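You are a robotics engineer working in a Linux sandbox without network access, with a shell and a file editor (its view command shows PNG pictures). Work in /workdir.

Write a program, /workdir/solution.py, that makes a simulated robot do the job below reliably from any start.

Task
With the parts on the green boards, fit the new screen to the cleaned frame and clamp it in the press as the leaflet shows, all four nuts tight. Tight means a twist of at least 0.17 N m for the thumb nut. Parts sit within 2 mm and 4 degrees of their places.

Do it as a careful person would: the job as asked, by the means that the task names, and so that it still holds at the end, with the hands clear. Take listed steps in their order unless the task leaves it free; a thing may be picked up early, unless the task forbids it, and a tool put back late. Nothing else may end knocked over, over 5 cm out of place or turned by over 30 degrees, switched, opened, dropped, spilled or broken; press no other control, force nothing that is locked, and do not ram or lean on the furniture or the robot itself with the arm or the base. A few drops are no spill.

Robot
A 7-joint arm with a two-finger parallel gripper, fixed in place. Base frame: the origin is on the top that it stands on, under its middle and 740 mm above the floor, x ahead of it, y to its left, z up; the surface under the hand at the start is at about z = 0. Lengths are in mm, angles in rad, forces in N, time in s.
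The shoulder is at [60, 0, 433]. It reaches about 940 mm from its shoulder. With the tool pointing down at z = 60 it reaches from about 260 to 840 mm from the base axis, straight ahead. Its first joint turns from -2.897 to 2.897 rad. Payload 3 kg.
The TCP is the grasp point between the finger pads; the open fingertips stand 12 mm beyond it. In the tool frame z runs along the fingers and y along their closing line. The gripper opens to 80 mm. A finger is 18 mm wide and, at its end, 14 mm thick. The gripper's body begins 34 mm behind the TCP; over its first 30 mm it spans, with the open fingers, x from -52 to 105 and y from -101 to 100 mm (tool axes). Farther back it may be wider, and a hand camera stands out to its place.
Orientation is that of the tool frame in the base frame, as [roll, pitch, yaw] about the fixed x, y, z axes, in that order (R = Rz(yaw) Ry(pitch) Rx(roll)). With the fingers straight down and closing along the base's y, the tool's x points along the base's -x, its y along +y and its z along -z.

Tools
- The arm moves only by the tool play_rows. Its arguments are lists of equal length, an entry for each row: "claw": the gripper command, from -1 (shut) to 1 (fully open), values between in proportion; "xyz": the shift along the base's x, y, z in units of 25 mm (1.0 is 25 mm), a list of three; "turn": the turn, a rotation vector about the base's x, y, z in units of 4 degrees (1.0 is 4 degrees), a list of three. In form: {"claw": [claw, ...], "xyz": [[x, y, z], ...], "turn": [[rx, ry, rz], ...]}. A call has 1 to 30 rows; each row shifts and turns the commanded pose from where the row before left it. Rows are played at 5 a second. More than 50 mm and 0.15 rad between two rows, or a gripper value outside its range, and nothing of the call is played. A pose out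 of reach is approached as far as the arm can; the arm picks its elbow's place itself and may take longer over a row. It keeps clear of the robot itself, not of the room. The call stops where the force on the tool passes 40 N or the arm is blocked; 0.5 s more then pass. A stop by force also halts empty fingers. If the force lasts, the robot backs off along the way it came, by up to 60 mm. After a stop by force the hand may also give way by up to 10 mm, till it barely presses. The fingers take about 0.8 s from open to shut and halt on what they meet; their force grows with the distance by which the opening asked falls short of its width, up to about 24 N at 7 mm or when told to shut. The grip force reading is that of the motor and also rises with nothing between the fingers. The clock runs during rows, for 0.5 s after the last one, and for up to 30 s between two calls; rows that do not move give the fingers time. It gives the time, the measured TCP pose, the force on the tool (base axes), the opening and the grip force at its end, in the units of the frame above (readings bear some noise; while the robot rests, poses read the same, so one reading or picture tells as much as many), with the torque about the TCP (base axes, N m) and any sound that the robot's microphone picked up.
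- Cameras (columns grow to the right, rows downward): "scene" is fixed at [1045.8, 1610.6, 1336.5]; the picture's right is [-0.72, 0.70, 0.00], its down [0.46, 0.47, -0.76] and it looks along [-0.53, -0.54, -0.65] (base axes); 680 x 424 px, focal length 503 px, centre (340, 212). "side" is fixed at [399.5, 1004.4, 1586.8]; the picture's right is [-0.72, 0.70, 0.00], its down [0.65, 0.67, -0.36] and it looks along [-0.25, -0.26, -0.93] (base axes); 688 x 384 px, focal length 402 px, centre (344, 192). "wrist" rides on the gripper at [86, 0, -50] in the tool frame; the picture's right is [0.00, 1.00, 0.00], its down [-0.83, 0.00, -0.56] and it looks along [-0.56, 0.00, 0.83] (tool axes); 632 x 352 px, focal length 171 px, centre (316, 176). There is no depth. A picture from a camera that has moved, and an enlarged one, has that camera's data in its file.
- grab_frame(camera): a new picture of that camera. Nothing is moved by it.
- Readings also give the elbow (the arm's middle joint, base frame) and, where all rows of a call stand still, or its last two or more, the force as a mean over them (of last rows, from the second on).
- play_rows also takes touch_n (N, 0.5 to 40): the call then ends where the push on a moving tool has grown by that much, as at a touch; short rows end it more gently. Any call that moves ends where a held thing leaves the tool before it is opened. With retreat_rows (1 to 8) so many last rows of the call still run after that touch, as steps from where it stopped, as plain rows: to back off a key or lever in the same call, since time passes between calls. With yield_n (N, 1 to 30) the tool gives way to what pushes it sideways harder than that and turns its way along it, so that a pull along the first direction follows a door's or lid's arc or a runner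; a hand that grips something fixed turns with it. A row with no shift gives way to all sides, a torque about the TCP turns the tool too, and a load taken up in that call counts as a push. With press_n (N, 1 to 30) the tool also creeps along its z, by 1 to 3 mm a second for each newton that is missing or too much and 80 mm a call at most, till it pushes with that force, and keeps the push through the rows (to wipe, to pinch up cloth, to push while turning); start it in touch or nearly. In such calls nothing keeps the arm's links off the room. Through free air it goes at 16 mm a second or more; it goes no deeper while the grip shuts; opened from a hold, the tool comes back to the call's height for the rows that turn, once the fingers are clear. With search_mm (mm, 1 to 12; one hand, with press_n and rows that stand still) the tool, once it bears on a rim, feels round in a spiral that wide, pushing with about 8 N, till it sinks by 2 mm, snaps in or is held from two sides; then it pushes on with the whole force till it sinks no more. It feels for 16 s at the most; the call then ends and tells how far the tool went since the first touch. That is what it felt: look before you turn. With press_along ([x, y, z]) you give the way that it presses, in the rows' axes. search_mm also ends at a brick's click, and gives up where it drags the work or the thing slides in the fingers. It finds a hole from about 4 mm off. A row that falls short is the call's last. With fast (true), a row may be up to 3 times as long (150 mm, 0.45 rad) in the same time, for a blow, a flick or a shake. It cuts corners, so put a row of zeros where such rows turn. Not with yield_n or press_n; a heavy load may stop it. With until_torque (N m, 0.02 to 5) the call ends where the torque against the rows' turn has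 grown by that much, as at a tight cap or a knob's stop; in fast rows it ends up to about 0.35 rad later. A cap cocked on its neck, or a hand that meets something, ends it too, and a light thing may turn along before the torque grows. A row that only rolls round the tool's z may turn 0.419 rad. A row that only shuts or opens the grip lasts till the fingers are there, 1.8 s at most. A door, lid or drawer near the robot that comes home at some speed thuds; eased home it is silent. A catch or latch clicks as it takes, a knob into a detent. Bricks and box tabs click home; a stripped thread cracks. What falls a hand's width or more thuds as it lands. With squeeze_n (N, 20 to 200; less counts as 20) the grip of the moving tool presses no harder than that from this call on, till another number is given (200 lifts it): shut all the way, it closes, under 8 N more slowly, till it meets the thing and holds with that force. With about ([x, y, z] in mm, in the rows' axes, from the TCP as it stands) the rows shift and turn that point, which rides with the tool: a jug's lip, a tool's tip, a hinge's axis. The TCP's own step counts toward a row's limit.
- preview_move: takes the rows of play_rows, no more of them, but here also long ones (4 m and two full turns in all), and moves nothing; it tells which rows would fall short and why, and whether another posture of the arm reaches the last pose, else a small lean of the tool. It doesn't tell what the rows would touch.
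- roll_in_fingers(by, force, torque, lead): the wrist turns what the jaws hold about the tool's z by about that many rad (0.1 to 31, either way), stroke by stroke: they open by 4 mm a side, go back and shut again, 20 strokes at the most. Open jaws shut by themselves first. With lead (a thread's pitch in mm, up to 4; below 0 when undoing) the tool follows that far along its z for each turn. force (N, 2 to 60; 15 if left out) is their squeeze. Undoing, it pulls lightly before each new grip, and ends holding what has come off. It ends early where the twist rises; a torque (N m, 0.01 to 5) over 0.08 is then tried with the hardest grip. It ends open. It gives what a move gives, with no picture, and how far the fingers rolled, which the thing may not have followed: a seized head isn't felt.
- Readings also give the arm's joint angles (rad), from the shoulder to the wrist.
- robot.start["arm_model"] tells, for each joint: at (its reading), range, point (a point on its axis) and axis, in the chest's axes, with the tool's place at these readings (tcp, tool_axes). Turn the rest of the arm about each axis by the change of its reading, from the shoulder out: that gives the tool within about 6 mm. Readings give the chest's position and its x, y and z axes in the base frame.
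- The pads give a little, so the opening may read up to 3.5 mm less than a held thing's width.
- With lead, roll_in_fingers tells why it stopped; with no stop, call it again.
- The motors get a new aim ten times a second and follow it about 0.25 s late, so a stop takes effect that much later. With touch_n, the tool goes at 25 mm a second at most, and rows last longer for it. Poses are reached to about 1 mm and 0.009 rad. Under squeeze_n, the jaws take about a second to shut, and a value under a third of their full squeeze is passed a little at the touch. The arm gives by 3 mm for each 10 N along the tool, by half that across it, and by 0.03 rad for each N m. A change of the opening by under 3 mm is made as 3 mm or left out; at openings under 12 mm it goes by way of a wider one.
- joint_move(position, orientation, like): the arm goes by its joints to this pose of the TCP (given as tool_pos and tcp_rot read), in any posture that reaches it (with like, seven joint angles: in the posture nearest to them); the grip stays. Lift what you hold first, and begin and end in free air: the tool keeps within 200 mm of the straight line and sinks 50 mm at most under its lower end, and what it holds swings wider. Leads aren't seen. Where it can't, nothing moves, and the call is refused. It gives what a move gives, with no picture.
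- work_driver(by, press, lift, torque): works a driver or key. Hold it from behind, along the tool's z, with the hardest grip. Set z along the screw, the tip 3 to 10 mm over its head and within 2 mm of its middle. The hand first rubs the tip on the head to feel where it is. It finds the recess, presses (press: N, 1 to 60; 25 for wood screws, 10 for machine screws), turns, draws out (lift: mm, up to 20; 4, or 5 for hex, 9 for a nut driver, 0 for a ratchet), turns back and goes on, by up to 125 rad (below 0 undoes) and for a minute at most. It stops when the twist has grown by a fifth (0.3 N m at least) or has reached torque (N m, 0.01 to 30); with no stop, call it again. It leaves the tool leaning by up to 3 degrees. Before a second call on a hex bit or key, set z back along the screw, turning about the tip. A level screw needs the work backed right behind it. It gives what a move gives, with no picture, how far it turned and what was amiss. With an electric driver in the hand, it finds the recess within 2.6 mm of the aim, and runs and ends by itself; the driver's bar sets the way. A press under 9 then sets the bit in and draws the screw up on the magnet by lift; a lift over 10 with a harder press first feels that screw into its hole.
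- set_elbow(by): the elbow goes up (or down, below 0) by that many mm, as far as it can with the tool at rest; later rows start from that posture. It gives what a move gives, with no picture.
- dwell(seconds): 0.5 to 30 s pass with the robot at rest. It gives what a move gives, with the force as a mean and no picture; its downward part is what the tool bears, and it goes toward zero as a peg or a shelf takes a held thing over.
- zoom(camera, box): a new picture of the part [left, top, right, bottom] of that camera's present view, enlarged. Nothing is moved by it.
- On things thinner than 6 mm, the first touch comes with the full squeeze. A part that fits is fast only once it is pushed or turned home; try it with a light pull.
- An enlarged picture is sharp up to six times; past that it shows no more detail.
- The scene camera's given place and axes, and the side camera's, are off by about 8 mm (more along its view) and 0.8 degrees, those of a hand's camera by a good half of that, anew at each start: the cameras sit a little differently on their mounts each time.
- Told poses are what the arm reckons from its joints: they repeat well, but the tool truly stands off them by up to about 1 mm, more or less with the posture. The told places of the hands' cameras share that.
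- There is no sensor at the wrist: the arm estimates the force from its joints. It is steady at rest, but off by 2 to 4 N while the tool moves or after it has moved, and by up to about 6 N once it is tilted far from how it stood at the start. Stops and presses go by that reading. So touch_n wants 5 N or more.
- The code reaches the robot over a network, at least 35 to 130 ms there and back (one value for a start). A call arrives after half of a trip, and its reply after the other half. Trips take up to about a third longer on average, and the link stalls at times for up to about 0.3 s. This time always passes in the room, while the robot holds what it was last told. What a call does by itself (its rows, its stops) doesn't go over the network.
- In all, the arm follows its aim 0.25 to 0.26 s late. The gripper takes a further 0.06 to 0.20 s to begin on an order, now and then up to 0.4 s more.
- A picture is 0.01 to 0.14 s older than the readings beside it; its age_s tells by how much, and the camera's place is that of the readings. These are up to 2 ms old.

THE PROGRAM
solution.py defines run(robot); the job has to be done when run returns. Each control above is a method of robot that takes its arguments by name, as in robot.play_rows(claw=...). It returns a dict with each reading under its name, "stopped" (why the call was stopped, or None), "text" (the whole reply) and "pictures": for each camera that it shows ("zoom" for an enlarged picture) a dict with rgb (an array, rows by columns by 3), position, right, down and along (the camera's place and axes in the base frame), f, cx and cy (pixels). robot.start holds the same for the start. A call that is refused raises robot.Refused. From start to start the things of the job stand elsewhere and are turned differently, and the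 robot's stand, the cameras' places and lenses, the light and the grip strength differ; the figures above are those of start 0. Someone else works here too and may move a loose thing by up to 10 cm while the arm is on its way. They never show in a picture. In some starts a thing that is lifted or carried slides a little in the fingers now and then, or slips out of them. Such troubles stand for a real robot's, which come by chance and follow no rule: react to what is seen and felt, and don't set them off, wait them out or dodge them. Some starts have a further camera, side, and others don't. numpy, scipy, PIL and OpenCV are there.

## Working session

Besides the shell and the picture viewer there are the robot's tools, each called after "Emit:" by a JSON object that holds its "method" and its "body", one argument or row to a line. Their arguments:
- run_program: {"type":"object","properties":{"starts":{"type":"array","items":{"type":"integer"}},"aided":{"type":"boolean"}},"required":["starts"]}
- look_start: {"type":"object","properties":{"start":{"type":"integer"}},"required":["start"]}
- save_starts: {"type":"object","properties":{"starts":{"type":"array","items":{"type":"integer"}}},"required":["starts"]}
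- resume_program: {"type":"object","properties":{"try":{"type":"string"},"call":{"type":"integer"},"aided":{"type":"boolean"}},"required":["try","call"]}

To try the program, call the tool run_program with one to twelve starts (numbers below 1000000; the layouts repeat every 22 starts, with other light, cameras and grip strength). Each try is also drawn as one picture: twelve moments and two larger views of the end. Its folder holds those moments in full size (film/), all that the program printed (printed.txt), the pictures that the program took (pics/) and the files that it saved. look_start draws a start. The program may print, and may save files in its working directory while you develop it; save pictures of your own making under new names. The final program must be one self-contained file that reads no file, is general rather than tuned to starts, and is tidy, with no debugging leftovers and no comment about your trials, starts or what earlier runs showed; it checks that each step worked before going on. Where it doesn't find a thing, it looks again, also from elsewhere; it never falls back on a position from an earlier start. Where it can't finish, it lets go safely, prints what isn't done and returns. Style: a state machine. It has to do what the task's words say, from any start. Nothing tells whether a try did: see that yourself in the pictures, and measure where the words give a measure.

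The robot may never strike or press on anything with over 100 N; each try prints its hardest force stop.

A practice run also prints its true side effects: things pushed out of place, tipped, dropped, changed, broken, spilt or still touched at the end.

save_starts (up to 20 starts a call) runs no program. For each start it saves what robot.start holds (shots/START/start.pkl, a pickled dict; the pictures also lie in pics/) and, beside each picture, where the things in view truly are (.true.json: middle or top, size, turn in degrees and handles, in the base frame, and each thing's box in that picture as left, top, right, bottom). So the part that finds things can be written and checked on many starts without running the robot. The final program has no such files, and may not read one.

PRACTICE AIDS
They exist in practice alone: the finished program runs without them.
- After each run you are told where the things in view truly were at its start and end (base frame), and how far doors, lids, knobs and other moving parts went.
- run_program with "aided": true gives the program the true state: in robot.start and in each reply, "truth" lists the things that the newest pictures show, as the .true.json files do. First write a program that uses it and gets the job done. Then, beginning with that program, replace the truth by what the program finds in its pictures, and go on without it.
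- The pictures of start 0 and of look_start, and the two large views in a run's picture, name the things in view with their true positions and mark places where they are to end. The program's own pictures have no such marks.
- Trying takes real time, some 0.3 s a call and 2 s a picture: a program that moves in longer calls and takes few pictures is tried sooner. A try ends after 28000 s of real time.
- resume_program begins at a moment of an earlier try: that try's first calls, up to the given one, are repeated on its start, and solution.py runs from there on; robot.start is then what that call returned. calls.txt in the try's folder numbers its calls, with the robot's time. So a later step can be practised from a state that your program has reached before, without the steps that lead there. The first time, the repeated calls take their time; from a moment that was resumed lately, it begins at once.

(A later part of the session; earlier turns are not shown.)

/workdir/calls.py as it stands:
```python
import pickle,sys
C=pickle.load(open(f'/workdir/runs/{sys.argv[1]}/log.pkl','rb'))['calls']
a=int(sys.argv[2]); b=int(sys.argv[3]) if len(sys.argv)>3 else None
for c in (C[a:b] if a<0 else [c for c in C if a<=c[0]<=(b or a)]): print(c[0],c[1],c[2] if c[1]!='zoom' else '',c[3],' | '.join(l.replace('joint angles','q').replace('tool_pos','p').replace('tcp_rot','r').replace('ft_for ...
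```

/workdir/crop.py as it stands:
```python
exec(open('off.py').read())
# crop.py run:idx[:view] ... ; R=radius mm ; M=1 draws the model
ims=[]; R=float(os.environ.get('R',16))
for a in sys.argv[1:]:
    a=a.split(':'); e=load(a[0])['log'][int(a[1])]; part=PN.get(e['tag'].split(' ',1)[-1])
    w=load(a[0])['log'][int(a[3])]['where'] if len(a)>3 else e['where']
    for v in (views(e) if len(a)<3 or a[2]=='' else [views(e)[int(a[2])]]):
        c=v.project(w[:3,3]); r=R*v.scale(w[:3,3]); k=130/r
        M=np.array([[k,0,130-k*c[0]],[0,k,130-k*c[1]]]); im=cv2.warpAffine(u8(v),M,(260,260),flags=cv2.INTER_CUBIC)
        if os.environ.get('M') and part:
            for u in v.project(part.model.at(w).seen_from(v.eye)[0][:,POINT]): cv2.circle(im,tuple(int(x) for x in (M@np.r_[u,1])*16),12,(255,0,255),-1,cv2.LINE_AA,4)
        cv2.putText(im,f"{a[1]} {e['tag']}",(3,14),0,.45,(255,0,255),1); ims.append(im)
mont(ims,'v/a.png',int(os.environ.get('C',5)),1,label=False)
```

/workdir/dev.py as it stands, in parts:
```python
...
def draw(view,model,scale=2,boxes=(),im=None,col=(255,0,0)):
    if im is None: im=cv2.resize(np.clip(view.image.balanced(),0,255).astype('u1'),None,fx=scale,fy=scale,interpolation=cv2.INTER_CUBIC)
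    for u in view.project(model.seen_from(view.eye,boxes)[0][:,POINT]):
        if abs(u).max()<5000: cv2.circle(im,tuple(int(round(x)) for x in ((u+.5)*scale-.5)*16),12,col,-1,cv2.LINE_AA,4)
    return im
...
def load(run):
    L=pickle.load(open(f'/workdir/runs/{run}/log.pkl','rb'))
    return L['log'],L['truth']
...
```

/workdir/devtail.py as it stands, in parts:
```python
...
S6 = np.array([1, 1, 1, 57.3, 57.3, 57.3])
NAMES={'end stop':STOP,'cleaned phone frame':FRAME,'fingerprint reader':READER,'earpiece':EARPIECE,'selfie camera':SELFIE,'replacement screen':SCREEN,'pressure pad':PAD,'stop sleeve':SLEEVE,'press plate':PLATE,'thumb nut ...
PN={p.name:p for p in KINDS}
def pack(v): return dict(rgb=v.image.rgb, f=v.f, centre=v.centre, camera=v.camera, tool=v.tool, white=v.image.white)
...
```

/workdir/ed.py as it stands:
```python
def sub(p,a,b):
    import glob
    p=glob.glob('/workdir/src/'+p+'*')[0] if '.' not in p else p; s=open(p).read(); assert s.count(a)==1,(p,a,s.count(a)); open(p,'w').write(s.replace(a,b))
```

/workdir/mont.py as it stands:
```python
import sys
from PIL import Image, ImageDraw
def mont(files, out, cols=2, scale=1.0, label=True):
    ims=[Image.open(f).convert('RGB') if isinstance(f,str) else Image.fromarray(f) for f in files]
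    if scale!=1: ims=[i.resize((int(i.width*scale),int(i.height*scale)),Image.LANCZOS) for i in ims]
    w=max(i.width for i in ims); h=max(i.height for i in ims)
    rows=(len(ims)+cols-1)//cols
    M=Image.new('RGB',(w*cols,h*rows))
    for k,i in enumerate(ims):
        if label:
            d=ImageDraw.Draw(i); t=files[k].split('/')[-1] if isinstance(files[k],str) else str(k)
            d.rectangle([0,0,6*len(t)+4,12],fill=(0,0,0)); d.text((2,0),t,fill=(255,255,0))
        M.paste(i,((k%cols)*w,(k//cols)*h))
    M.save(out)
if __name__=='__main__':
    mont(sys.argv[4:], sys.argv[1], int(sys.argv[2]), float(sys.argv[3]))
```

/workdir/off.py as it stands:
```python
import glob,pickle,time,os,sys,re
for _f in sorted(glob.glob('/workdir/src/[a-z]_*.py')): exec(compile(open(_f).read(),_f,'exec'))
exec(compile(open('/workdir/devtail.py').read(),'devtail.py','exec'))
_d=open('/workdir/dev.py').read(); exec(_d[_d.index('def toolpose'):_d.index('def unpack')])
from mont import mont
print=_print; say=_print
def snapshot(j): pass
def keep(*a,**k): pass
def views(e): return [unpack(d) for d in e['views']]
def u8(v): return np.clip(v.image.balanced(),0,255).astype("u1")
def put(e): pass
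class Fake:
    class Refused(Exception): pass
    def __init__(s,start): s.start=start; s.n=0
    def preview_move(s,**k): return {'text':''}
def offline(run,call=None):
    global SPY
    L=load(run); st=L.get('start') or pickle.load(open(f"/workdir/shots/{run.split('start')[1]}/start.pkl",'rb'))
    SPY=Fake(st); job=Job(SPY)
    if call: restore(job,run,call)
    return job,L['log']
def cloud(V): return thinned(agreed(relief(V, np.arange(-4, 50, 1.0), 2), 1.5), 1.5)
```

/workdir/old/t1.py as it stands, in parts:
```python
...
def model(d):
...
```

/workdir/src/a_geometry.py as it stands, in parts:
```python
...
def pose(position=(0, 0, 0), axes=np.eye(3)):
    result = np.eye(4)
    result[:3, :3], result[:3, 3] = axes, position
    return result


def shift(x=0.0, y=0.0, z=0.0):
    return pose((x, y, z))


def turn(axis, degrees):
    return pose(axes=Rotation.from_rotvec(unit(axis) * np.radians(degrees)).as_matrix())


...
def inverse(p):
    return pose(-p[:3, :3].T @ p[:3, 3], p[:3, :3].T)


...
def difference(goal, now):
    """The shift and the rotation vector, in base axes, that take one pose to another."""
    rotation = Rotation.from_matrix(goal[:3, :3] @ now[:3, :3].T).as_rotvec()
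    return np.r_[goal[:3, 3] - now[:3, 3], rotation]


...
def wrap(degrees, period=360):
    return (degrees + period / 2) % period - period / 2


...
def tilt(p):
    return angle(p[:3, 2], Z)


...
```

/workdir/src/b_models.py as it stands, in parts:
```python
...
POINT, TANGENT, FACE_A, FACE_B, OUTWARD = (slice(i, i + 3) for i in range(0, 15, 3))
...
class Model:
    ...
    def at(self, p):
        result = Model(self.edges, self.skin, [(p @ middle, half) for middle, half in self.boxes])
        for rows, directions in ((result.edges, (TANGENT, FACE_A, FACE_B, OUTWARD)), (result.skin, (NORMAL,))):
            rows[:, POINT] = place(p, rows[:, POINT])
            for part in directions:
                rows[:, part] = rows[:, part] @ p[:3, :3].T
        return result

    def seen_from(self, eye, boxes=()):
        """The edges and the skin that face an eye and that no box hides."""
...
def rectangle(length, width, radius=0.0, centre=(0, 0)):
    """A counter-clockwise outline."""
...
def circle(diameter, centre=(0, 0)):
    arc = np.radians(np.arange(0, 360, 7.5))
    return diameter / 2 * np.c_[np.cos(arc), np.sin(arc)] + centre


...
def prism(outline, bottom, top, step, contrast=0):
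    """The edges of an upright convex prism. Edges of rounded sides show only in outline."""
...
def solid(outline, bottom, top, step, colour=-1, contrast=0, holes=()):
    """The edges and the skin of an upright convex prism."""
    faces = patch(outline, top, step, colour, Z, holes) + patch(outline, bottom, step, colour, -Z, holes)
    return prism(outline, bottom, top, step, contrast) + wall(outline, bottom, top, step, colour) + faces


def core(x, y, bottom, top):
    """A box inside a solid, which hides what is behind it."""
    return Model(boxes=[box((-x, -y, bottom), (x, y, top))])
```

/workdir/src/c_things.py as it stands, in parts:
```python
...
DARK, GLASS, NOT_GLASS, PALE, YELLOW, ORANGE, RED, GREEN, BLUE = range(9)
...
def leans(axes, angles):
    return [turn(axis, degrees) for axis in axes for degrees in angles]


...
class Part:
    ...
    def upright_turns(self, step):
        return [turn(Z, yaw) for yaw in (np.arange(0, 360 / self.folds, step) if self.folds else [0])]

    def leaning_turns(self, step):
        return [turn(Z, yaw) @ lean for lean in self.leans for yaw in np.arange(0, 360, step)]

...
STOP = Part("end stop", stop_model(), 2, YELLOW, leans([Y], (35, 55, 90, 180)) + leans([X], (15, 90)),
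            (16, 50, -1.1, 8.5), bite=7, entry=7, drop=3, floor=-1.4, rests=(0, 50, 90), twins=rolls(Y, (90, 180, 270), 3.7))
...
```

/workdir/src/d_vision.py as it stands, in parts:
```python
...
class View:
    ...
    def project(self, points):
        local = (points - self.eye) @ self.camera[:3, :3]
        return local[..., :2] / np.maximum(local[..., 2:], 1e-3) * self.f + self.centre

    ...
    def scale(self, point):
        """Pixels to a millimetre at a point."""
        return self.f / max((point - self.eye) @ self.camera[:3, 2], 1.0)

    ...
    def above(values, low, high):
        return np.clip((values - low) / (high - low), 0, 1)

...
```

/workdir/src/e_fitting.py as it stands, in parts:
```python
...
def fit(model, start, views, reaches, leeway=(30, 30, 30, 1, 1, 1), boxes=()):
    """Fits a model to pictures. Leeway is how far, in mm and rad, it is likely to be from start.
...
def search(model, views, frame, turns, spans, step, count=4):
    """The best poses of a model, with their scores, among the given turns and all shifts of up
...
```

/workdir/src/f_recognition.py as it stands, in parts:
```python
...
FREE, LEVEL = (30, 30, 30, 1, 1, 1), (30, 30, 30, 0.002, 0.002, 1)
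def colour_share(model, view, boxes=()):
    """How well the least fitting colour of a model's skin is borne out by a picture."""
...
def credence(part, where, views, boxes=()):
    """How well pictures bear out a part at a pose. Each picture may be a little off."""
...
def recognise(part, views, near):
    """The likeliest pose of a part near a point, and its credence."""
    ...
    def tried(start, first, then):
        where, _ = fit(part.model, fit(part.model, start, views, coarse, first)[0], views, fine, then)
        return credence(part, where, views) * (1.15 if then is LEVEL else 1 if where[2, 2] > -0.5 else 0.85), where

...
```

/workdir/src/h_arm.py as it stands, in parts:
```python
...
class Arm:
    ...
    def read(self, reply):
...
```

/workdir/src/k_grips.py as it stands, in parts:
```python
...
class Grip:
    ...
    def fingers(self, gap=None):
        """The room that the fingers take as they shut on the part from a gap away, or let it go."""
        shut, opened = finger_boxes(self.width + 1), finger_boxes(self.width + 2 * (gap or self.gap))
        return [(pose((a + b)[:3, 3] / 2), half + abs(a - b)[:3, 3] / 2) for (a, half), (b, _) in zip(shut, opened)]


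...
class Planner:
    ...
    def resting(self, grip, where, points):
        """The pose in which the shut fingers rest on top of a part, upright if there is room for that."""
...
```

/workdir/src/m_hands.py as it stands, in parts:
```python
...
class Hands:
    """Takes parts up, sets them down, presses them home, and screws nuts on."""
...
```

View /workdir/v/a.png

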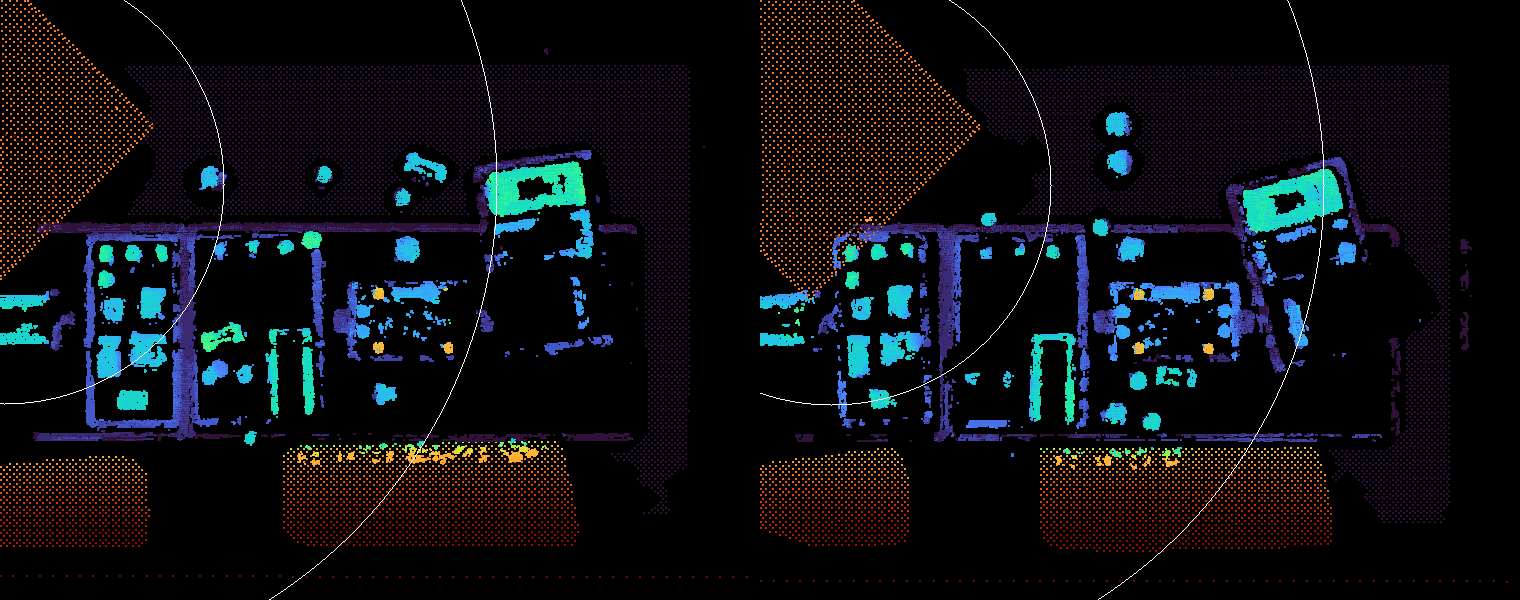

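View /workdir/runs/030_start1/film.png

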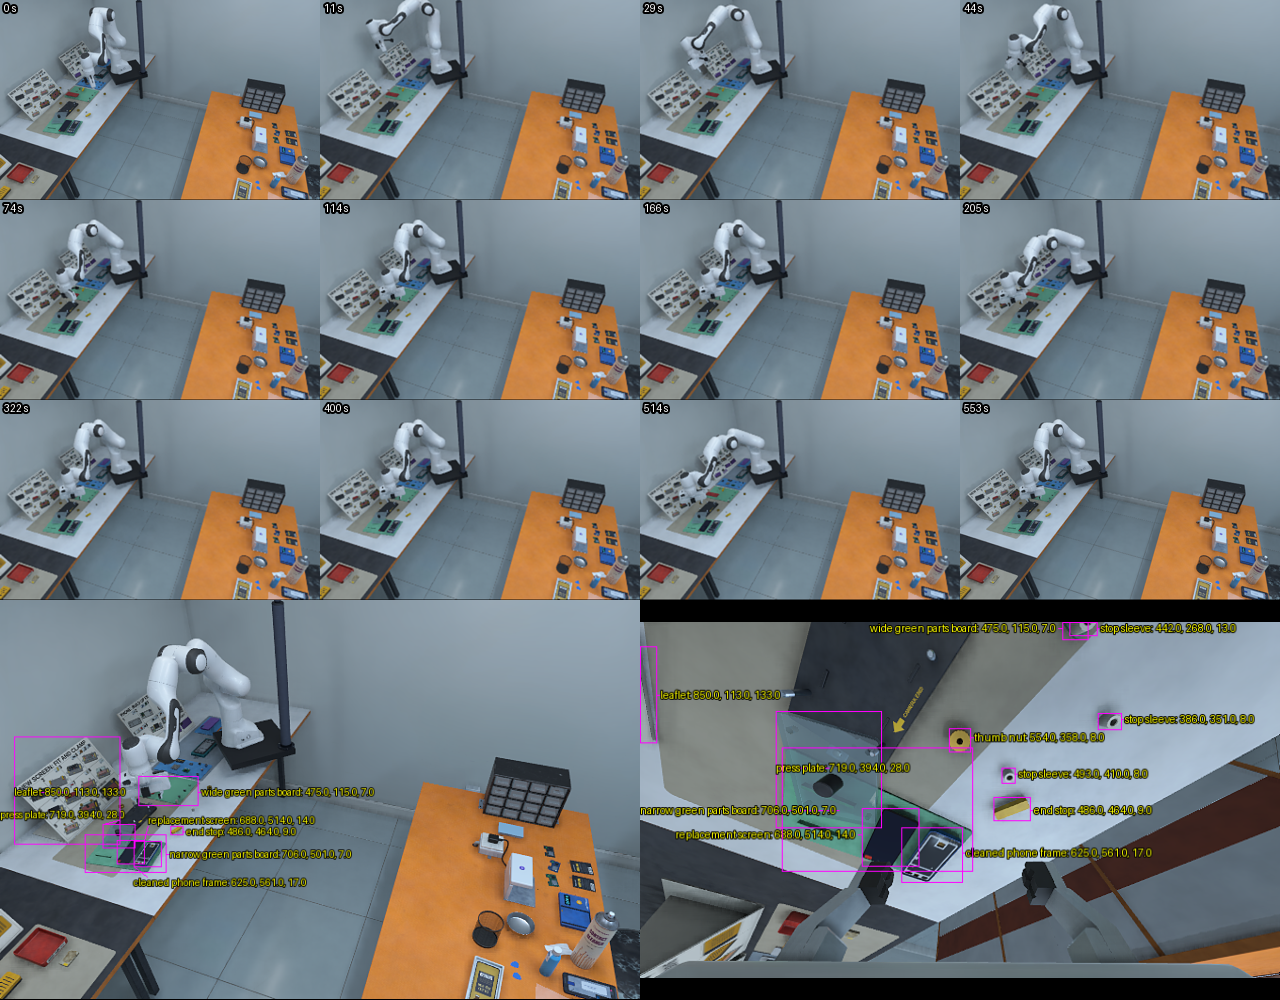

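```bash
cd /workdir; mkdir -p sets; cat > mkset.py <<'E'
exec(open('off.py').read())
# collects close looks / in-hand pictures of the given runs into sets/
for run in sys.argv[1:]:
    try: L=load(run)['log']
    except Exception as ex: continue
    out=[]
    for i,e in enumerate(L):
        if e['tag'].split(' ')[0] in ('look','hand') and e.get('truth') and e['tag'].split(' ',1)[-1] in PN and 'where' in e: out.append(dict(e,run=run,i=i))
    if out: pickle.dump(out,open(f'sets/{run}.pkl','wb'))
E
python3 mkset.py $(ls runs | grep -E '^0(1[5-9]|2|3)'); ls sets | wc -l; du -sh sets; cat > t.py <<'E'
exec(open('off.py').read())
import collections
n=collections.Counter()
for f in sorted(glob.glob('sets/*.pkl')):
    for e in pickle.load(open(f,'rb')):
        kind,name=e['tag'].split(' ',1); part=PN[name]
        T=[t for t in e['truth'] if NAMES.get(t['name']) is part]
        if not T: n[kind,name,'none']+=1; continue
        p=e.get('point',e['where'][:3,3]); t=min(T,key=lambda t:np.linalg.norm(t['centre']-p))
        if np.linalg.norm(t['centre']-p)>25: n[kind,name,'none']+=1; continue
        n[kind,name,int(round(t['tilt']/20)*20)]+=1
for k in sorted(n,key=str): print(k,n[k],end='; ')
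E
python3 t.py
```

```text
16
499M	sets
('hand', 'earpiece', 0) 7; ('hand', 'end stop', 0) 19; ('hand', 'fingerprint reader', 0) 7; ('hand', 'frame', 0) 7; ('hand', 'pad', 0) 2; ('hand', 'plate', 0) 2; ('hand', 'screen', 0) 4; ('hand', 'selfie camera', 0) 3; ('hand', 'sleeve', 0) 8; ('hand', 'thumb nut', 'none') 1; ('hand', 'thumb nut', 0) 7; ('look', 'earpiece', 'none') 2; ('look', 'earpiece', 0) 8; ('look', 'end stop', 0) 25; ('look', 'end stop', 40) 16; ('look', 'end stop', 80) 16; ('look', 'fingerprint reader', 'none') 6; ('look', 'fingerprint reader', 0) 38; ('look', 'fingerprint reader', 20) 10; ('look', 'frame', 0) 7; ('look', 'pad', 0) 2; ('look', 'plate', 'none') 3; ('look', 'plate', 0) 44; ('look', 'screen', 0) 4; ('look', 'selfie camera', 'none') 30; ('look', 'selfie camera', 0) 4; ('look', 'sleeve', 'none') 1; ('look', 'sleeve', 0) 10; ('look', 'thumb nut', 'none') 1; ('look', 'thumb nut', 0) 11; 
```

```bash
cd /workdir; cat > ev.py <<'E'
exec(open('off.py').read())
def looks(name,pred=lambda t:True,runs='*'):
    part=PN[name]
    for f in sorted(glob.glob(f'sets/{runs}.pkl')):
        for e in pickle.load(open(f,'rb')):
            if e['tag']!='look '+name: continue
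            T=[t for t in e['truth'] if NAMES.get(t['name']) is part]
            t=min(T,key=lambda t:np.linalg.norm(t['centre']-e['point'])) if T else None
            if t is not None and np.linalg.norm(t['centre']-e['point'])>25: t=None
            if pred(t): yield e,t
def report(name,pred,runs='*',every=1):
    part=PN[name]
    for k,(e,t) in enumerate(looks(name,pred,runs)):
        if k%every: continue
        t0=time.process_time(); w,b=recognise(part,views(e),e['point'])
        err=np.linalg.norm(t['centre']-w[:3,3]) if t else -1
        print(e['run'],e['i'],'b %.2f tilt %.0f'%(b,tilt(w)),('T tilt %d err %.1f'%(t['tilt'],err)) if t else 'NONE','BAD' if t and (err>3 or abs(tilt(w)-t['tilt'])>7) else '','%.0fs'%(time.process_time()-t0),flush=True)
E
cat > t.py <<'E'
exec(open('ev.py').read())
ims=[]
for e,t in looks('end stop',lambda t:t and t['tilt']>20):
    if (e['run'],e['i']) not in (('030_start9',15),('030_start9',27),('030_start9',29),('030_start9',37),('030_start7',16),('030_start7',14)): continue
    V=views(e); R=[]
    for yaw in range(0,360,10):
        w=shift(*t['centre'])@turn(Z,yaw)@turn(Y,t['tilt'])
        w,_=fit(STOP.model,w,V,(2,1.5,1,0.8,0.6),(2,2,2,.002,.002,.2)); R.append((credence(STOP,w,V),w))
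    b,w=max(R,key=lambda r:r[0]); print(e['run'],e['i'],'true %.2f'%b,t['centre']-w[:3,3],'found %.2f'%credence(STOP,e['where'],V),[('%.2f'%fit(STOP.model,w,[v],(.6,.45,.3),(.5,)*3+(.01,)*3)[1],'%.2f'%colour_share(STOP.model.at(w),v)) for v in V])
    for v in V:
        c=v.project(w[:3,3]); k=130/(40*v.scale(w[:3,3])); M=np.array([[k,0,130-k*c[0]],[0,k,130-k*c[1]]]); im=cv2.warpAffine(u8(v),M,(260,260),flags=cv2.INTER_CUBIC)
        for u in v.project(STOP.model.at(w).seen_from(v.eye)[0][:,POINT]): cv2.circle(im,tuple(int(x) for x in (M@np.r_[u,1])*16),10,(255,0,255),-1,cv2.LINE_AA,4)
        ims.append(im)
mont(ims,'v/a.png',6,1,label=False)
E
python3 t.py
```

```text
030_start7 14 true 0.49 [-0.1 -1.3 -0.5] found 0.49 [('0.54', '0.96'), ('0.43', '0.87'), ('0.64', '0.73')]
030_start7 16 true 0.51 [-0.7 -0.5 -0.8] found 0.33 [('0.55', '0.44'), ('0.60', '0.45'), ('0.79', '1.00')]
030_start9 15 true 0.24 [ 0.1  0.1 -1.3] found 0.38 [('0.33', '0.55'), ('0.32', '0.46'), ('0.42', '0.57')]
030_start9 27 true 0.09 [-0.3 -0.0 -0.7] found 0.30 [('0.16', '0.47'), ('0.11', '0.67'), ('0.09', '0.82')]
030_start9 29 true 0.41 [-0.6 -0.7 -1.0] found 0.27 [('0.59', '0.73'), ('0.41', '0.79'), ('0.41', '0.96')]
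030_start9 37 true 0.25 [-0.2 -0.3 -1.6] found 0.25 [('0.31', '0.55'), ('0.36', '0.56'), ('0.35', '0.61')]
```

View /workdir/v/a.png

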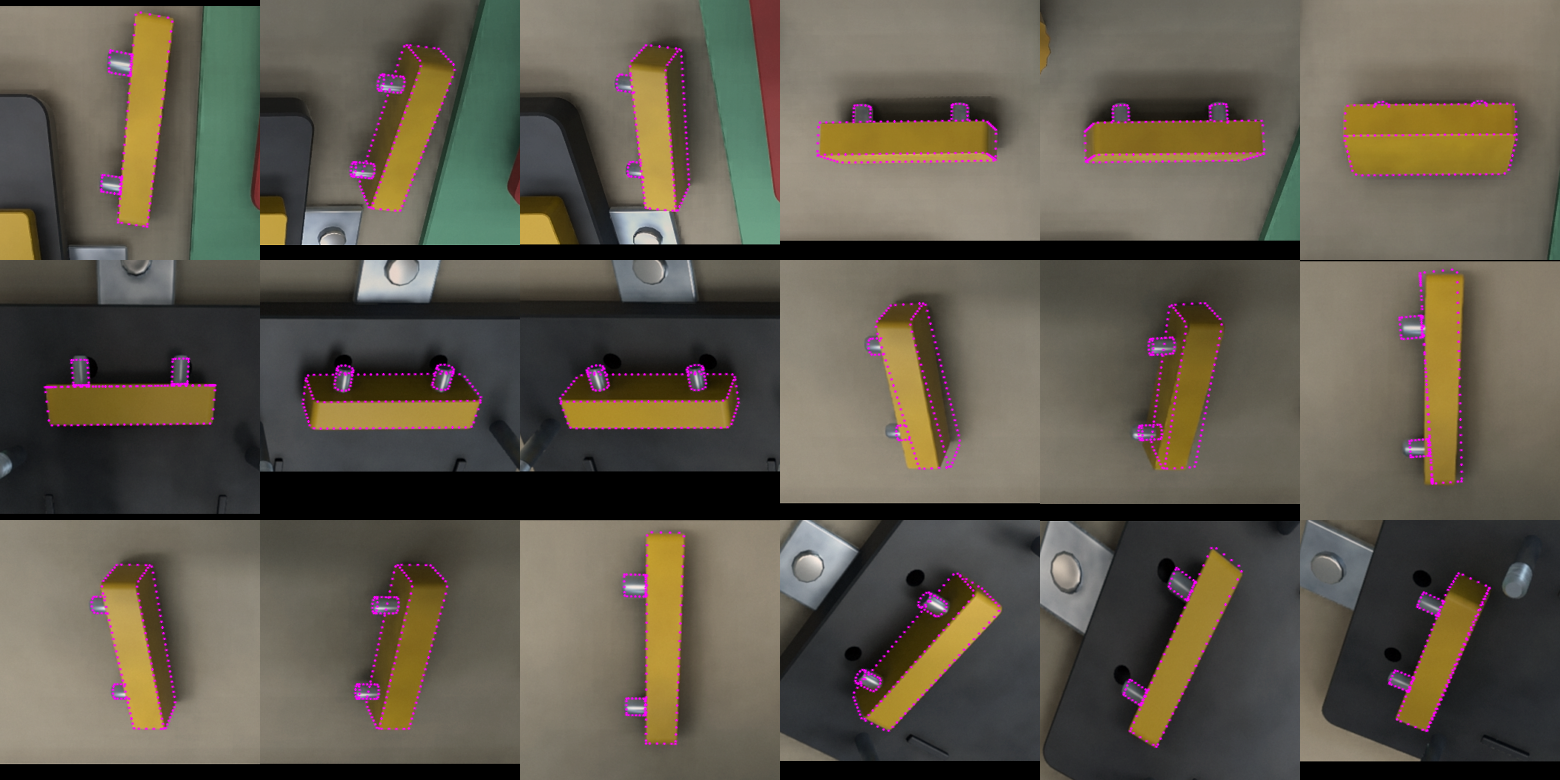

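```bash
cd /workdir; cat > t.py <<'E'
exec(open('ev.py').read())
S=[]
for e,t in looks('end stop',lambda t:t):
    if (e['run'],e['i']) not in (('030_start9',15),('030_start9',26),('030_start9',29),('030_start9',37),('030_start7',16),('030_start7',14),('030_start7',19),('030_start7',8),('030_start9',18),('030_start9',11)): continue
    V=views(e); R=[]
    for yaw in range(0,360,5):
        w=shift(*t['centre'])@turn(Z,yaw)@turn(Y,t['tilt'])
        w,_=fit(STOP.model,w,V,(2,1.5,1,0.8,0.6),(2,2,2,.002,.002,.2)); R.append((credence(STOP,w,V),w))
    S.append((V,max(R,key=lambda r:r[0])[1],t['tilt']))
pickle.dump([([pack(v) for v in V],w,t) for V,w,t in S],open('stops.pkl','wb'))
def score(l=16,wd=50,r=2,b=-1.1,t=8.5):
    m=prism(rectangle(l,wd,r),b,t,2)+core(7.2,24.2,-.5,8); out=[]
    for V,w,_ in S:
        w=fit(m,w,V,(1,.8,.6),(2,2,2,.002,.002,.2))[0]; out.append(np.mean([fit(m,w,[v],(.6,.45,.3),(.5,)*3+(.01,)*3)[1] for v in V]))
    return np.round(100*np.array(out)).astype(int),round(np.mean(out),3)
print([t for _,_,t in S]); print(score())
for k,vals in dict(l=(15.4,15.7,16.3),wd=(49.4,49.7,50.3),r=(0.5,1,1.5,2.5),b=(-1.7,-1.4,-.8),t=(8.2,8.8)).items():
    for v in vals: print(k,v,*score(**{k:v}))
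E
python3 t.py
```

```text
[0, 90, 50, 50, 0, 90, 0, 90, 90, 90]
(array([75, 61, 71, 66, 62, 39, 80, 60, 55, 42]), np.float64(0.613))
l 15.4 [56 51 56 55 33 36 39 56 47 39] 0.468
l 15.7 [75 56 66 57 52 38 52 60 51 39] 0.546
l 16.3 [58 63 71 54 44 42 59 56 57 42] 0.545
wd 49.4 [73 53 70 59 59 39 71 59 51 39] 0.574
wd 49.7 [75 58 72 65 61 42 75 63 55 44] 0.611
wd 50.3 [68 57 70 56 60 36 79 52 51 42] 0.572
r 0.5 [68 55 68 54 58 32 72 54 48 39] 0.548
r 1 [69 55 69 55 59 34 74 55 49 39] 0.558
r 1.5 [71 59 70 61 61 38 76 56 51 41] 0.584
r 2.5 [78 57 73 64 59 42 78 61 54 43] 0.609
b -1.7 [62 40 48 54 56 63 72 52 42 58] 0.547
b -1.4 [68 63 54 60 60 61 78 65 70 60] 0.639
b -0.8 [77 40 56 62 59 33 75 50 39 38] 0.529
t 8.2 [78 42 55 62 59 31 75 48 44 27] 0.52
t 8.8 [68 63 53 60 59 61 78 65 69 60] 0.636
```

```bash
cd /workdir; python3 - <<'E'
from ed import sub
sub('c_','DARK, GLASS, NOT_GLASS, PALE, YELLOW, ORANGE, RED, GREEN, BLUE = range(9)','DARK, GLASS, NOT_GLASS, PALE, GREY, YELLOW, ORANGE, RED, GREEN, BLUE = range(10)')
sub('c_','''solid(rectangle(16, 50, 2), -1.1, 8.5, 2, YELLOW)''','''solid(rectangle(16, 49.9, 2.2), -1.35, 8.5, 2, YELLOW)''')
sub('c_','''solid(circle(4.7, (0, y)), -7.6, -1.5, 1.2, PALE)''','''solid(circle(4.7, (0, y)), -7.6, -1.5, 1.5, GREY)''')
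sub('d_','''    if colour == PALE:
        return''','''    if colour == GREY:
        return above(saturation, 0.45, 0.3)
    if colour == PALE:
        return''')
sub('f_','''    standing = search(part.model, views, pose(near), part.upright_turns(turning), spans, step, 3)
    leaning = search(part.model, views, pose(near), part.leaning_turns(turning), spans, 1.3 * step, 5)
    results = [tried(where, LEVEL, LEVEL) for _, where in standing]
    results += [tried(where, first, FREE) for _, where in standing[:1] + leaning for first in (LEVEL, FREE)]
    _, best = max(results, key=lambda result: result[0])
    results += [tried(best @ twin, LEVEL, LEVEL if tilt(best @ twin) < 0.5 else FREE) for twin in part.twins]
''','''    resting = [found for rest in part.rests
               for found in search(part.model, views, pose(near), part.turns_at(rest, turning), spans, step, 3)]
    leaning = search(part.model, views, pose(near), part.leaning_turns(turning), spans, 1.3 * step, 4)
    results = [tried(where, LEVEL, LEVEL) for _, where in resting]
    results += [tried(where, first, FREE) for _, where in resting[:1] + leaning for first in (LEVEL, FREE)]
    _, best = max(results, key=lambda result: result[0])
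    results += [tried(best @ twin, LEVEL, LEVEL if abs(wrap(tilt(best @ twin), 90)) < 0.5 else FREE) for twin in part.twins]
''')
sub('c_','''    def upright_turns(self, step):
        return [turn(Z, yaw) for yaw in (np.arange(0, 360 / self.folds, step) if self.folds else [0])]
''','''    def turns_at(self, rest, step):
        """The ways to lie at a tilt."""
        span = 360 if rest % 180 else 360 / self.folds if self.folds else 1
        return [turn(Z, yaw) @ turn(Y, rest) for yaw in np.arange(0, span, step)]
''')
sub('f_','turns = part.upright_turns(np.clip(','turns = part.turns_at(0, np.clip(')
sub('f_','''turns += [turn(Z, yaw) @ turn(Y, 90) for yaw in range(0, 360, 15 if part is STOP else 30)]''','''turns += part.turns_at(90, 15 if part is STOP else 30)''')
sub('c_','leans([Y], (35, 55, 90, 180))','leans([Y], (25, 70, 135, 180))')
E
cat > t.py <<'E'
exec(open('ev.py').read())
report('end stop',lambda t:t and t['tilt']>20); report('end stop',lambda t:t and t['tilt']<20,every=4)
E
python3 t.py; cat > t.py <<'E'
exec(open('ev.py').read())
L=load('030_start9')['log']; e=L[13]; v=views(e)[0]; w=v.tool@inverse(e['hold']); job,_=offline('030_start9'); job.arm.opening=e['opening']; B=job.hands.fingers(v.tool)
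w2,s=fit(STOP.model,w,[v],Hands.REACHES,(3,3,3,.1,.1,.1),B); print(s,credence(STOP,w2,[v],B),difference(w2,w)*S6)
mont([draw(v,STOP.model.at(x),1.4,B,col=(255,0,255)) for x in (w,w2,e['where'])],'v/a.png',2,1,label=False)
E
python3 t.py
```

```text
030_start7 14 b 0.60 tilt 90 T tilt 90 err 1.4  3s
030_start7 16 b 0.53 tilt 50 T tilt 50 err 1.4  3s
030_start7 17 b 0.60 tilt 50 T tilt 50 err 0.7  3s
030_start7 19 b 0.68 tilt 50 T tilt 50 err 1.3  3s
030_start7 21 b 0.44 tilt 50 T tilt 50 err 1.9  3s
030_start7 22 b 0.65 tilt 50 T tilt 50 err 0.8  3s
030_start7 24 b 0.53 tilt 50 T tilt 50 err 1.8  2s
030_start7 26 b 0.56 tilt 50 T tilt 50 err 1.2  2s
030_start7 27 b 0.68 tilt 50 T tilt 50 err 0.6  2s
030_start7 29 b 0.64 tilt 50 T tilt 50 err 1.1  3s
030_start7 31 b 0.57 tilt 50 T tilt 50 err 0.9  3s
030_start7 32 b 0.53 tilt 50 T tilt 50 err 0.6  3s
030_start7 34 b 0.60 tilt 50 T tilt 50 err 1.8  3s
030_start7 35 b 0.54 tilt 50 T tilt 50 err 1.4  3s
030_start7 37 b 0.57 tilt 50 T tilt 50 err 1.2  3s
030_start7 38 b 0.71 tilt 50 T tilt 50 err 0.7  3s
030_start7 40 b 0.70 tilt 50 T tilt 50 err 1.5  2s
030_start9 15 b 0.54 tilt 90 T tilt 90 err 1.5  2s
030_start9 16 b 0.55 tilt 90 T tilt 90 err 1.0  2s
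030_start9 25 b 0.53 tilt 90 T tilt 90 err 1.2  2s
030_start9 26 b 0.59 tilt 90 T tilt 90 err 1.1  3s
030_start9 27 b 0.39 tilt 90 T tilt 90 err 2.2  3s
030_start9 28 b 0.54 tilt 90 T tilt 90 err 2.1  3s
030_start9 29 b 0.64 tilt 90 T tilt 90 err 1.4  3s
030_start9 30 b 0.48 tilt 90 T tilt 90 err 2.3  3s
030_start9 31 b 0.63 tilt 90 T tilt 90 err 1.3  3s
030_start9 32 b 0.58 tilt 90 T tilt 90 err 1.7  3s
030_start9 33 b 0.39 tilt 90 T tilt 90 err 1.4  3s
030_start9 34 b 0.56 tilt 90 T tilt 90 err 2.1  3s
030_start9 35 b 0.62 tilt 90 T tilt 90 err 1.0  3s
030_start9 37 b 0.52 tilt 90 T tilt 90 err 2.1  3s
030_start9 38 b 0.52 tilt 90 T tilt 90 err 1.3  3s
024_start5 4 b 0.82 tilt 3 T tilt 3 err 0.8  3s
025_start17 4 b 0.89 tilt 0 T tilt 0 err 0.2  3s
025_start2 10 b 0.75 tilt 0 T tilt 0 err 0.6  3s
026_start17 8 b 0.75 tilt 0 T tilt 0 err 0.6  3s
026_start5 8 b 0.84 tilt 0 T tilt 0 err 0.7  3s
030_start7 10 b 0.76 tilt 0 T tilt 0 err 0.7  3s
030_start9 22 b 0.76 tilt 0 T tilt 0 err 0.9  3s
0.7686731652186634 0.446336217492199 [-0.5 -0.4  0.6 -0.3 -0.1 -0.4]
```

View /workdir/v/a.png

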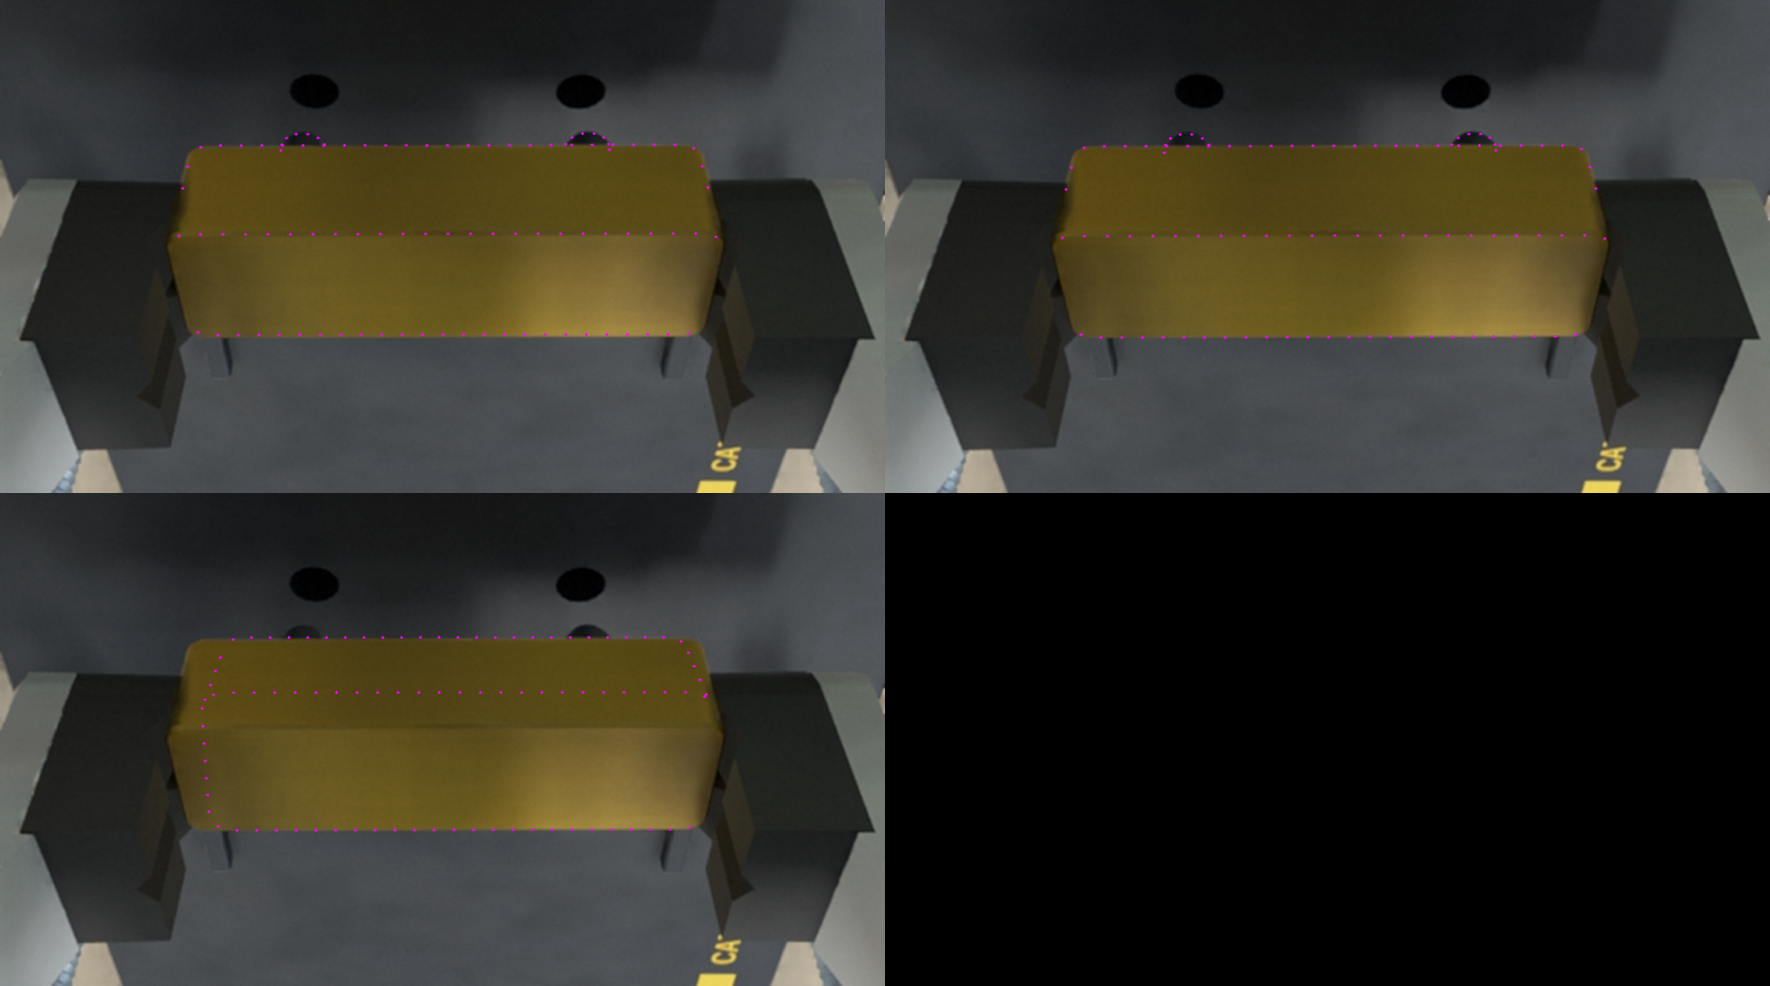

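```bash
cd /workdir; grep -h -E " hand \[| slide |left the" runs/02[3-9]*/said.txt runs/030*/said.txt | cut -c1-130 | awk '{k=$0; gsub(/[\[\]]/," ",k); split(k,f," "); m=0; for(i=4;i<=6;i++){v=f[i]<0?-f[i]:f[i]; if(v>m)m=v}; a=f[8]<0?-f[8]:f[8]; if(m>1.3||a>3||$3!~/hand|slide/) print}' | head -40; grep -l "left the" runs/*/said.txt; grep -h "left the" runs/*/said.txt | head
```

```text
 218 L14    hand [ 0.4  0.0  1.6 -0.4  0.3 -0.0] belief 0.74 loose [-0.1  2.0  0.1] T[-0.1,-0.4,-3.4] t0 y-179
 133 L7   >> Trouble: the part has left the fingers
 259 L19    STOP play_rows stopped in row 1: the held thing left the tool; the commanded pose is now the measured one
 259 L19  >> Trouble: the part has left the fingers
 337 L10    hand [ 3.1 -0.0 -1.2  0.4 18.8  0.7] belief [20 24 38] loose [ 3.1 -1.3  0.4 18.5  0.7] T[-2.4,,1.5,-1.0] t2 y0
 376 L14    hand [ 1.9 -0.2 -4.2 -0.1 22.7 -0.2] belief [18 42 20] loose [ 1.9 -4.2 -0.1 22.7 -0.2] T[-1.2,,0.8,-5.0] t0 y0
 573 L44    slide [-1.2 -0.3 -1.8 -0.7 -1.0  0.1] [67 72 21]
 573 L44    hand [-0.7 -0.3  2.0  0.5 -1.0  0.6] share 0.68 T[-0.5,-1.2,,2.4] t0 y0
 200 L13    slide [  0.8   1.1  -8.2  -0.5 -18.7   0.1] [18 23 48]
 200 L13    hand [ -7.1   1.1   4.2   0.3 -18.7   0.3] share 0.50 T[-4.9,-6.7,,4.1] t1 y0
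runs/025_start2/said.txt
runs/026_start2/said.txt
 133 L7   >> Trouble: the part has left the fingers
 259 L19    STOP play_rows stopped in row 1: the held thing left the tool; the commanded pose is now the measured one
 259 L19  >> Trouble: the part has left the fingers
```

```bash
cd /workdir; ./S 030_start2 300 410; ./S 030_start2 712 750
```

```text
 304 L20  check fingerprint reader [-1.1  0.4 -0.3 -0.0  0.0 -0.1] belief 0.57 T[0.2,1.8,0.3] t0 y0
 304 L21  STEP 4 earpiece 
 304 L21  leads earpiece [0.71, 0.39, 0.27, 0.21, 0.2, 0.18, 0.17]
 314 L21  examine earpiece [191.0 165.1  13.4] -> [190.2 165.5  15.6] tilt 0 belief 0.55 T[-0.2,,0.5,-0.6] t0 y0
 314 L22  plan earpiece cost 7.5 w 7 gap 4 [ 0.0  2.8 13.7] lean 16 16
 320 L22    pre [ 0.3 -0.5  0.2] belief 0.02 T[-0.5,,1.0,-0.6] t0 y0
 320 L23  >> Trouble: the earpiece isn't where it was
 320 L23    in state pick
 330 L23  examine earpiece [190.2 165.5  15.6] -> [190.1 165.9  15.9] tilt 0 belief 0.58 T[-0.1,,0.1,-0.9] t0 y0
 330 L24  plan earpiece cost 7.5 w 7 gap 4 [ 0.0  2.8 13.7] lean 16 16
 335 L24    pre [-0.3 -0.2  0.3] belief 0.02 T[,0.2,,0.3,-0.9] t0 y0
 335 L25  >> Trouble: the earpiece isn't where it was
 335 L25    in state pick
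 343 L25  examine earpiece [190.1 165.9  15.9] -> [189.6 165.8  15.5] tilt 0 belief 0.68 T[,0.4,,0.2,-0.5] t0 y0
 343 L26  plan earpiece cost 7.5 w 7 gap 4 [ 0.0  2.8 13.7] lean 16 16
 347 L26    pre [0.4 0.2 0.1] belief 0.30 T[,0.1,,0.1,-0.5] t0 y0
 352 L27    gauge -0.18 lean 16 T[,0.4,,0.2,-0.5] t0 y0
 355 L27    pre [-0.6  0.0  0.1] belief 0.28 T[,1.0,,0.2,-0.3] t0 y0
 358 L28    at [0.3 0.5 0.2] [ 2.1 -0.1 -1.6]
 359 L28    shut 5.8 [0.4 0.6 0.2] [ 2.3  0.2 -2.1]
 365 L28    hand [-0.3  0.0 -0.4  0.0  0.3  0.0] share 0.67 T[0.6,0.7,0.1] t0 y0
 365 L29    sight [1.1 0.3 0.1] 0.44
 375 L29    above [-0.3 -0.3  7.1 -0.3  0.0 -0.1] least 6.0
 376 L29    down True [ 0.4  0.9  6.5  0.2  0.1 -0.1] [ 1.6  0.9 -1.4]
 378 L29    hand [-0.0 -0.0 -0.0  0.0  0.3  0.0] share 0.70 T[,0.9,,0.3,-0.1] t0 y0
 378 L30    sight [ 1.3  0.0 -0.0] 0.68
 388 L30    above [-0.4  0.0  6.7 -0.2 -0.3  0.1] least 6.0
 390 L30    down False [-0.2 -0.0  6.2  0.0  0.1  0.1] [-1.1 -1.3  1.9]
 399 L30    thumb [ 57.9 -16.0] 0.00
 408 L30  check earpiece [ 0.5 -0.6  0.3  0.0  0.0  0.8] belief 0.27 T[0.3,1.0,0.3] t0 y0
 408 L31  STEP 5 selfie camera 
 408 L31  leads selfie camera [1.33, 0.94, 0.42, 0.34, 0.24, 0.22, 0.19]
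 712 L57  check sleeve [-0.7 -0.2  0.8 -0.1 -0.3 -0.6] belief 0.59 T[1.4,0.9,0.2] t0 y0
 712 L58  STEP 11 sleeve 
 712 L58  leads sleeve [1.19, 0.95, 0.91, 0.9, 0.9, 0.86, 0.85]
 722 L58  examine sleeve [207.8  78.6  16.1] -> [206.9  78.6  13.3] tilt 0 belief 0.76 T[,0.1,,0.4,-0.3] t0 y0
 722 L59  plan sleeve cost 2.6 w 14 gap 4 [ 1.5 -0.1 12.6] lean 16 16
 728 L59    pre [-0.7  0.4  0.1] belief 0.44 T[,0.8,-0.1,-0.3] t0 y0
 730 L60    at [  0.0  -0.0 -11.3] [-0.5  0.2 -0.5]
 730 L60  >> Trouble: the fingers didn't get down beside the sleeve
 730 L60    in state pick
 741 L60  examine sleeve [206.9  78.6  13.3] -> [206.5  78.7  13.1] tilt 0 belief 0.77 T[,0.5,,0.3,-0.1] t0 y0
 741 L61  plan sleeve cost 6.3 w 14 gap 4 [7.7 1.6 9.3] lean 8 8
 745 L61    pre [-0.6  0.3  0.2] belief 0.40 T[,1.0,,0.0,-0.1] t0 y0
 750 L62    at [-0.1  0.1 -0.3] [-0.4  0.9 -0.2]
```

```bash
cd /workdir; python3 calls.py 030_start2 726 731 | cut -c1-420; R=14 M=1 C=7 python3 crop.py 030_start2:22 030_start2:24 030_start2:26 030_start2:27 030_start2:21 030_start2:30 030_start2:28 030_start2:29
```

```text
726 play_rows {} 1 t: 1743.6 | p: [215.1, 77.7, 74.6] | r: [-3.14, 0.274, -0.053] | F: [0.9, -0.3, -1.4] | mean force: [1.06, -0.18, -1.44] | opening: 22.3 | finger_force: 0.2 | q: [0.487, 0.604, -0.433, 2.843, -1.637, -0.281, -1.398]
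727 play_rows {} 1 t: 1744.8 | p: [215.6, 78.3, 49.5] | r: [-3.141, 0.284, -0.052] | F: [1.0, 1.8, -0.9] | opening: 22.3 | finger_force: 0.0 | q: [0.515, 0.703, -0.415, 2.861, -1.311, -0.333, -1.686]
728 zoom  0 
729 play_rows {} 1 t: 1746.8 | p: [211.7, 78.3, 36.9] | r: [-3.14, 0.275, -0.061] | F: [-0.1, 0.1, -0.5] | opening: 22.3 | finger_force: 0.1 | q: [0.757, 0.862, -0.552, 2.836, -1.248, -0.543, -1.634]
730 play_rows {'touch_n': 7.0} 8 t: 1749.2 | p: [211.6, 78.4, 36.8] | r: [-3.142, 0.275, -0.061] | F: [-0.5, 0.2, -0.5] | opening: 22.3 | finger_force: 0.0 | q: [0.757, 0.86, -0.55, 2.836, -1.246, -0.541, -1.635]
731 play_rows {} 3 t: 1750.6 | p: [217.3, 78.3, 56.4] | r: [-3.142, 0.275, -0.061] | F: [-0.8, 0.4, -0.5] | opening: 22.3 | finger_force: 0.0 | q: [0.644, 0.724, -0.52, 2.848, -1.396, -0.412, -1.564]
```

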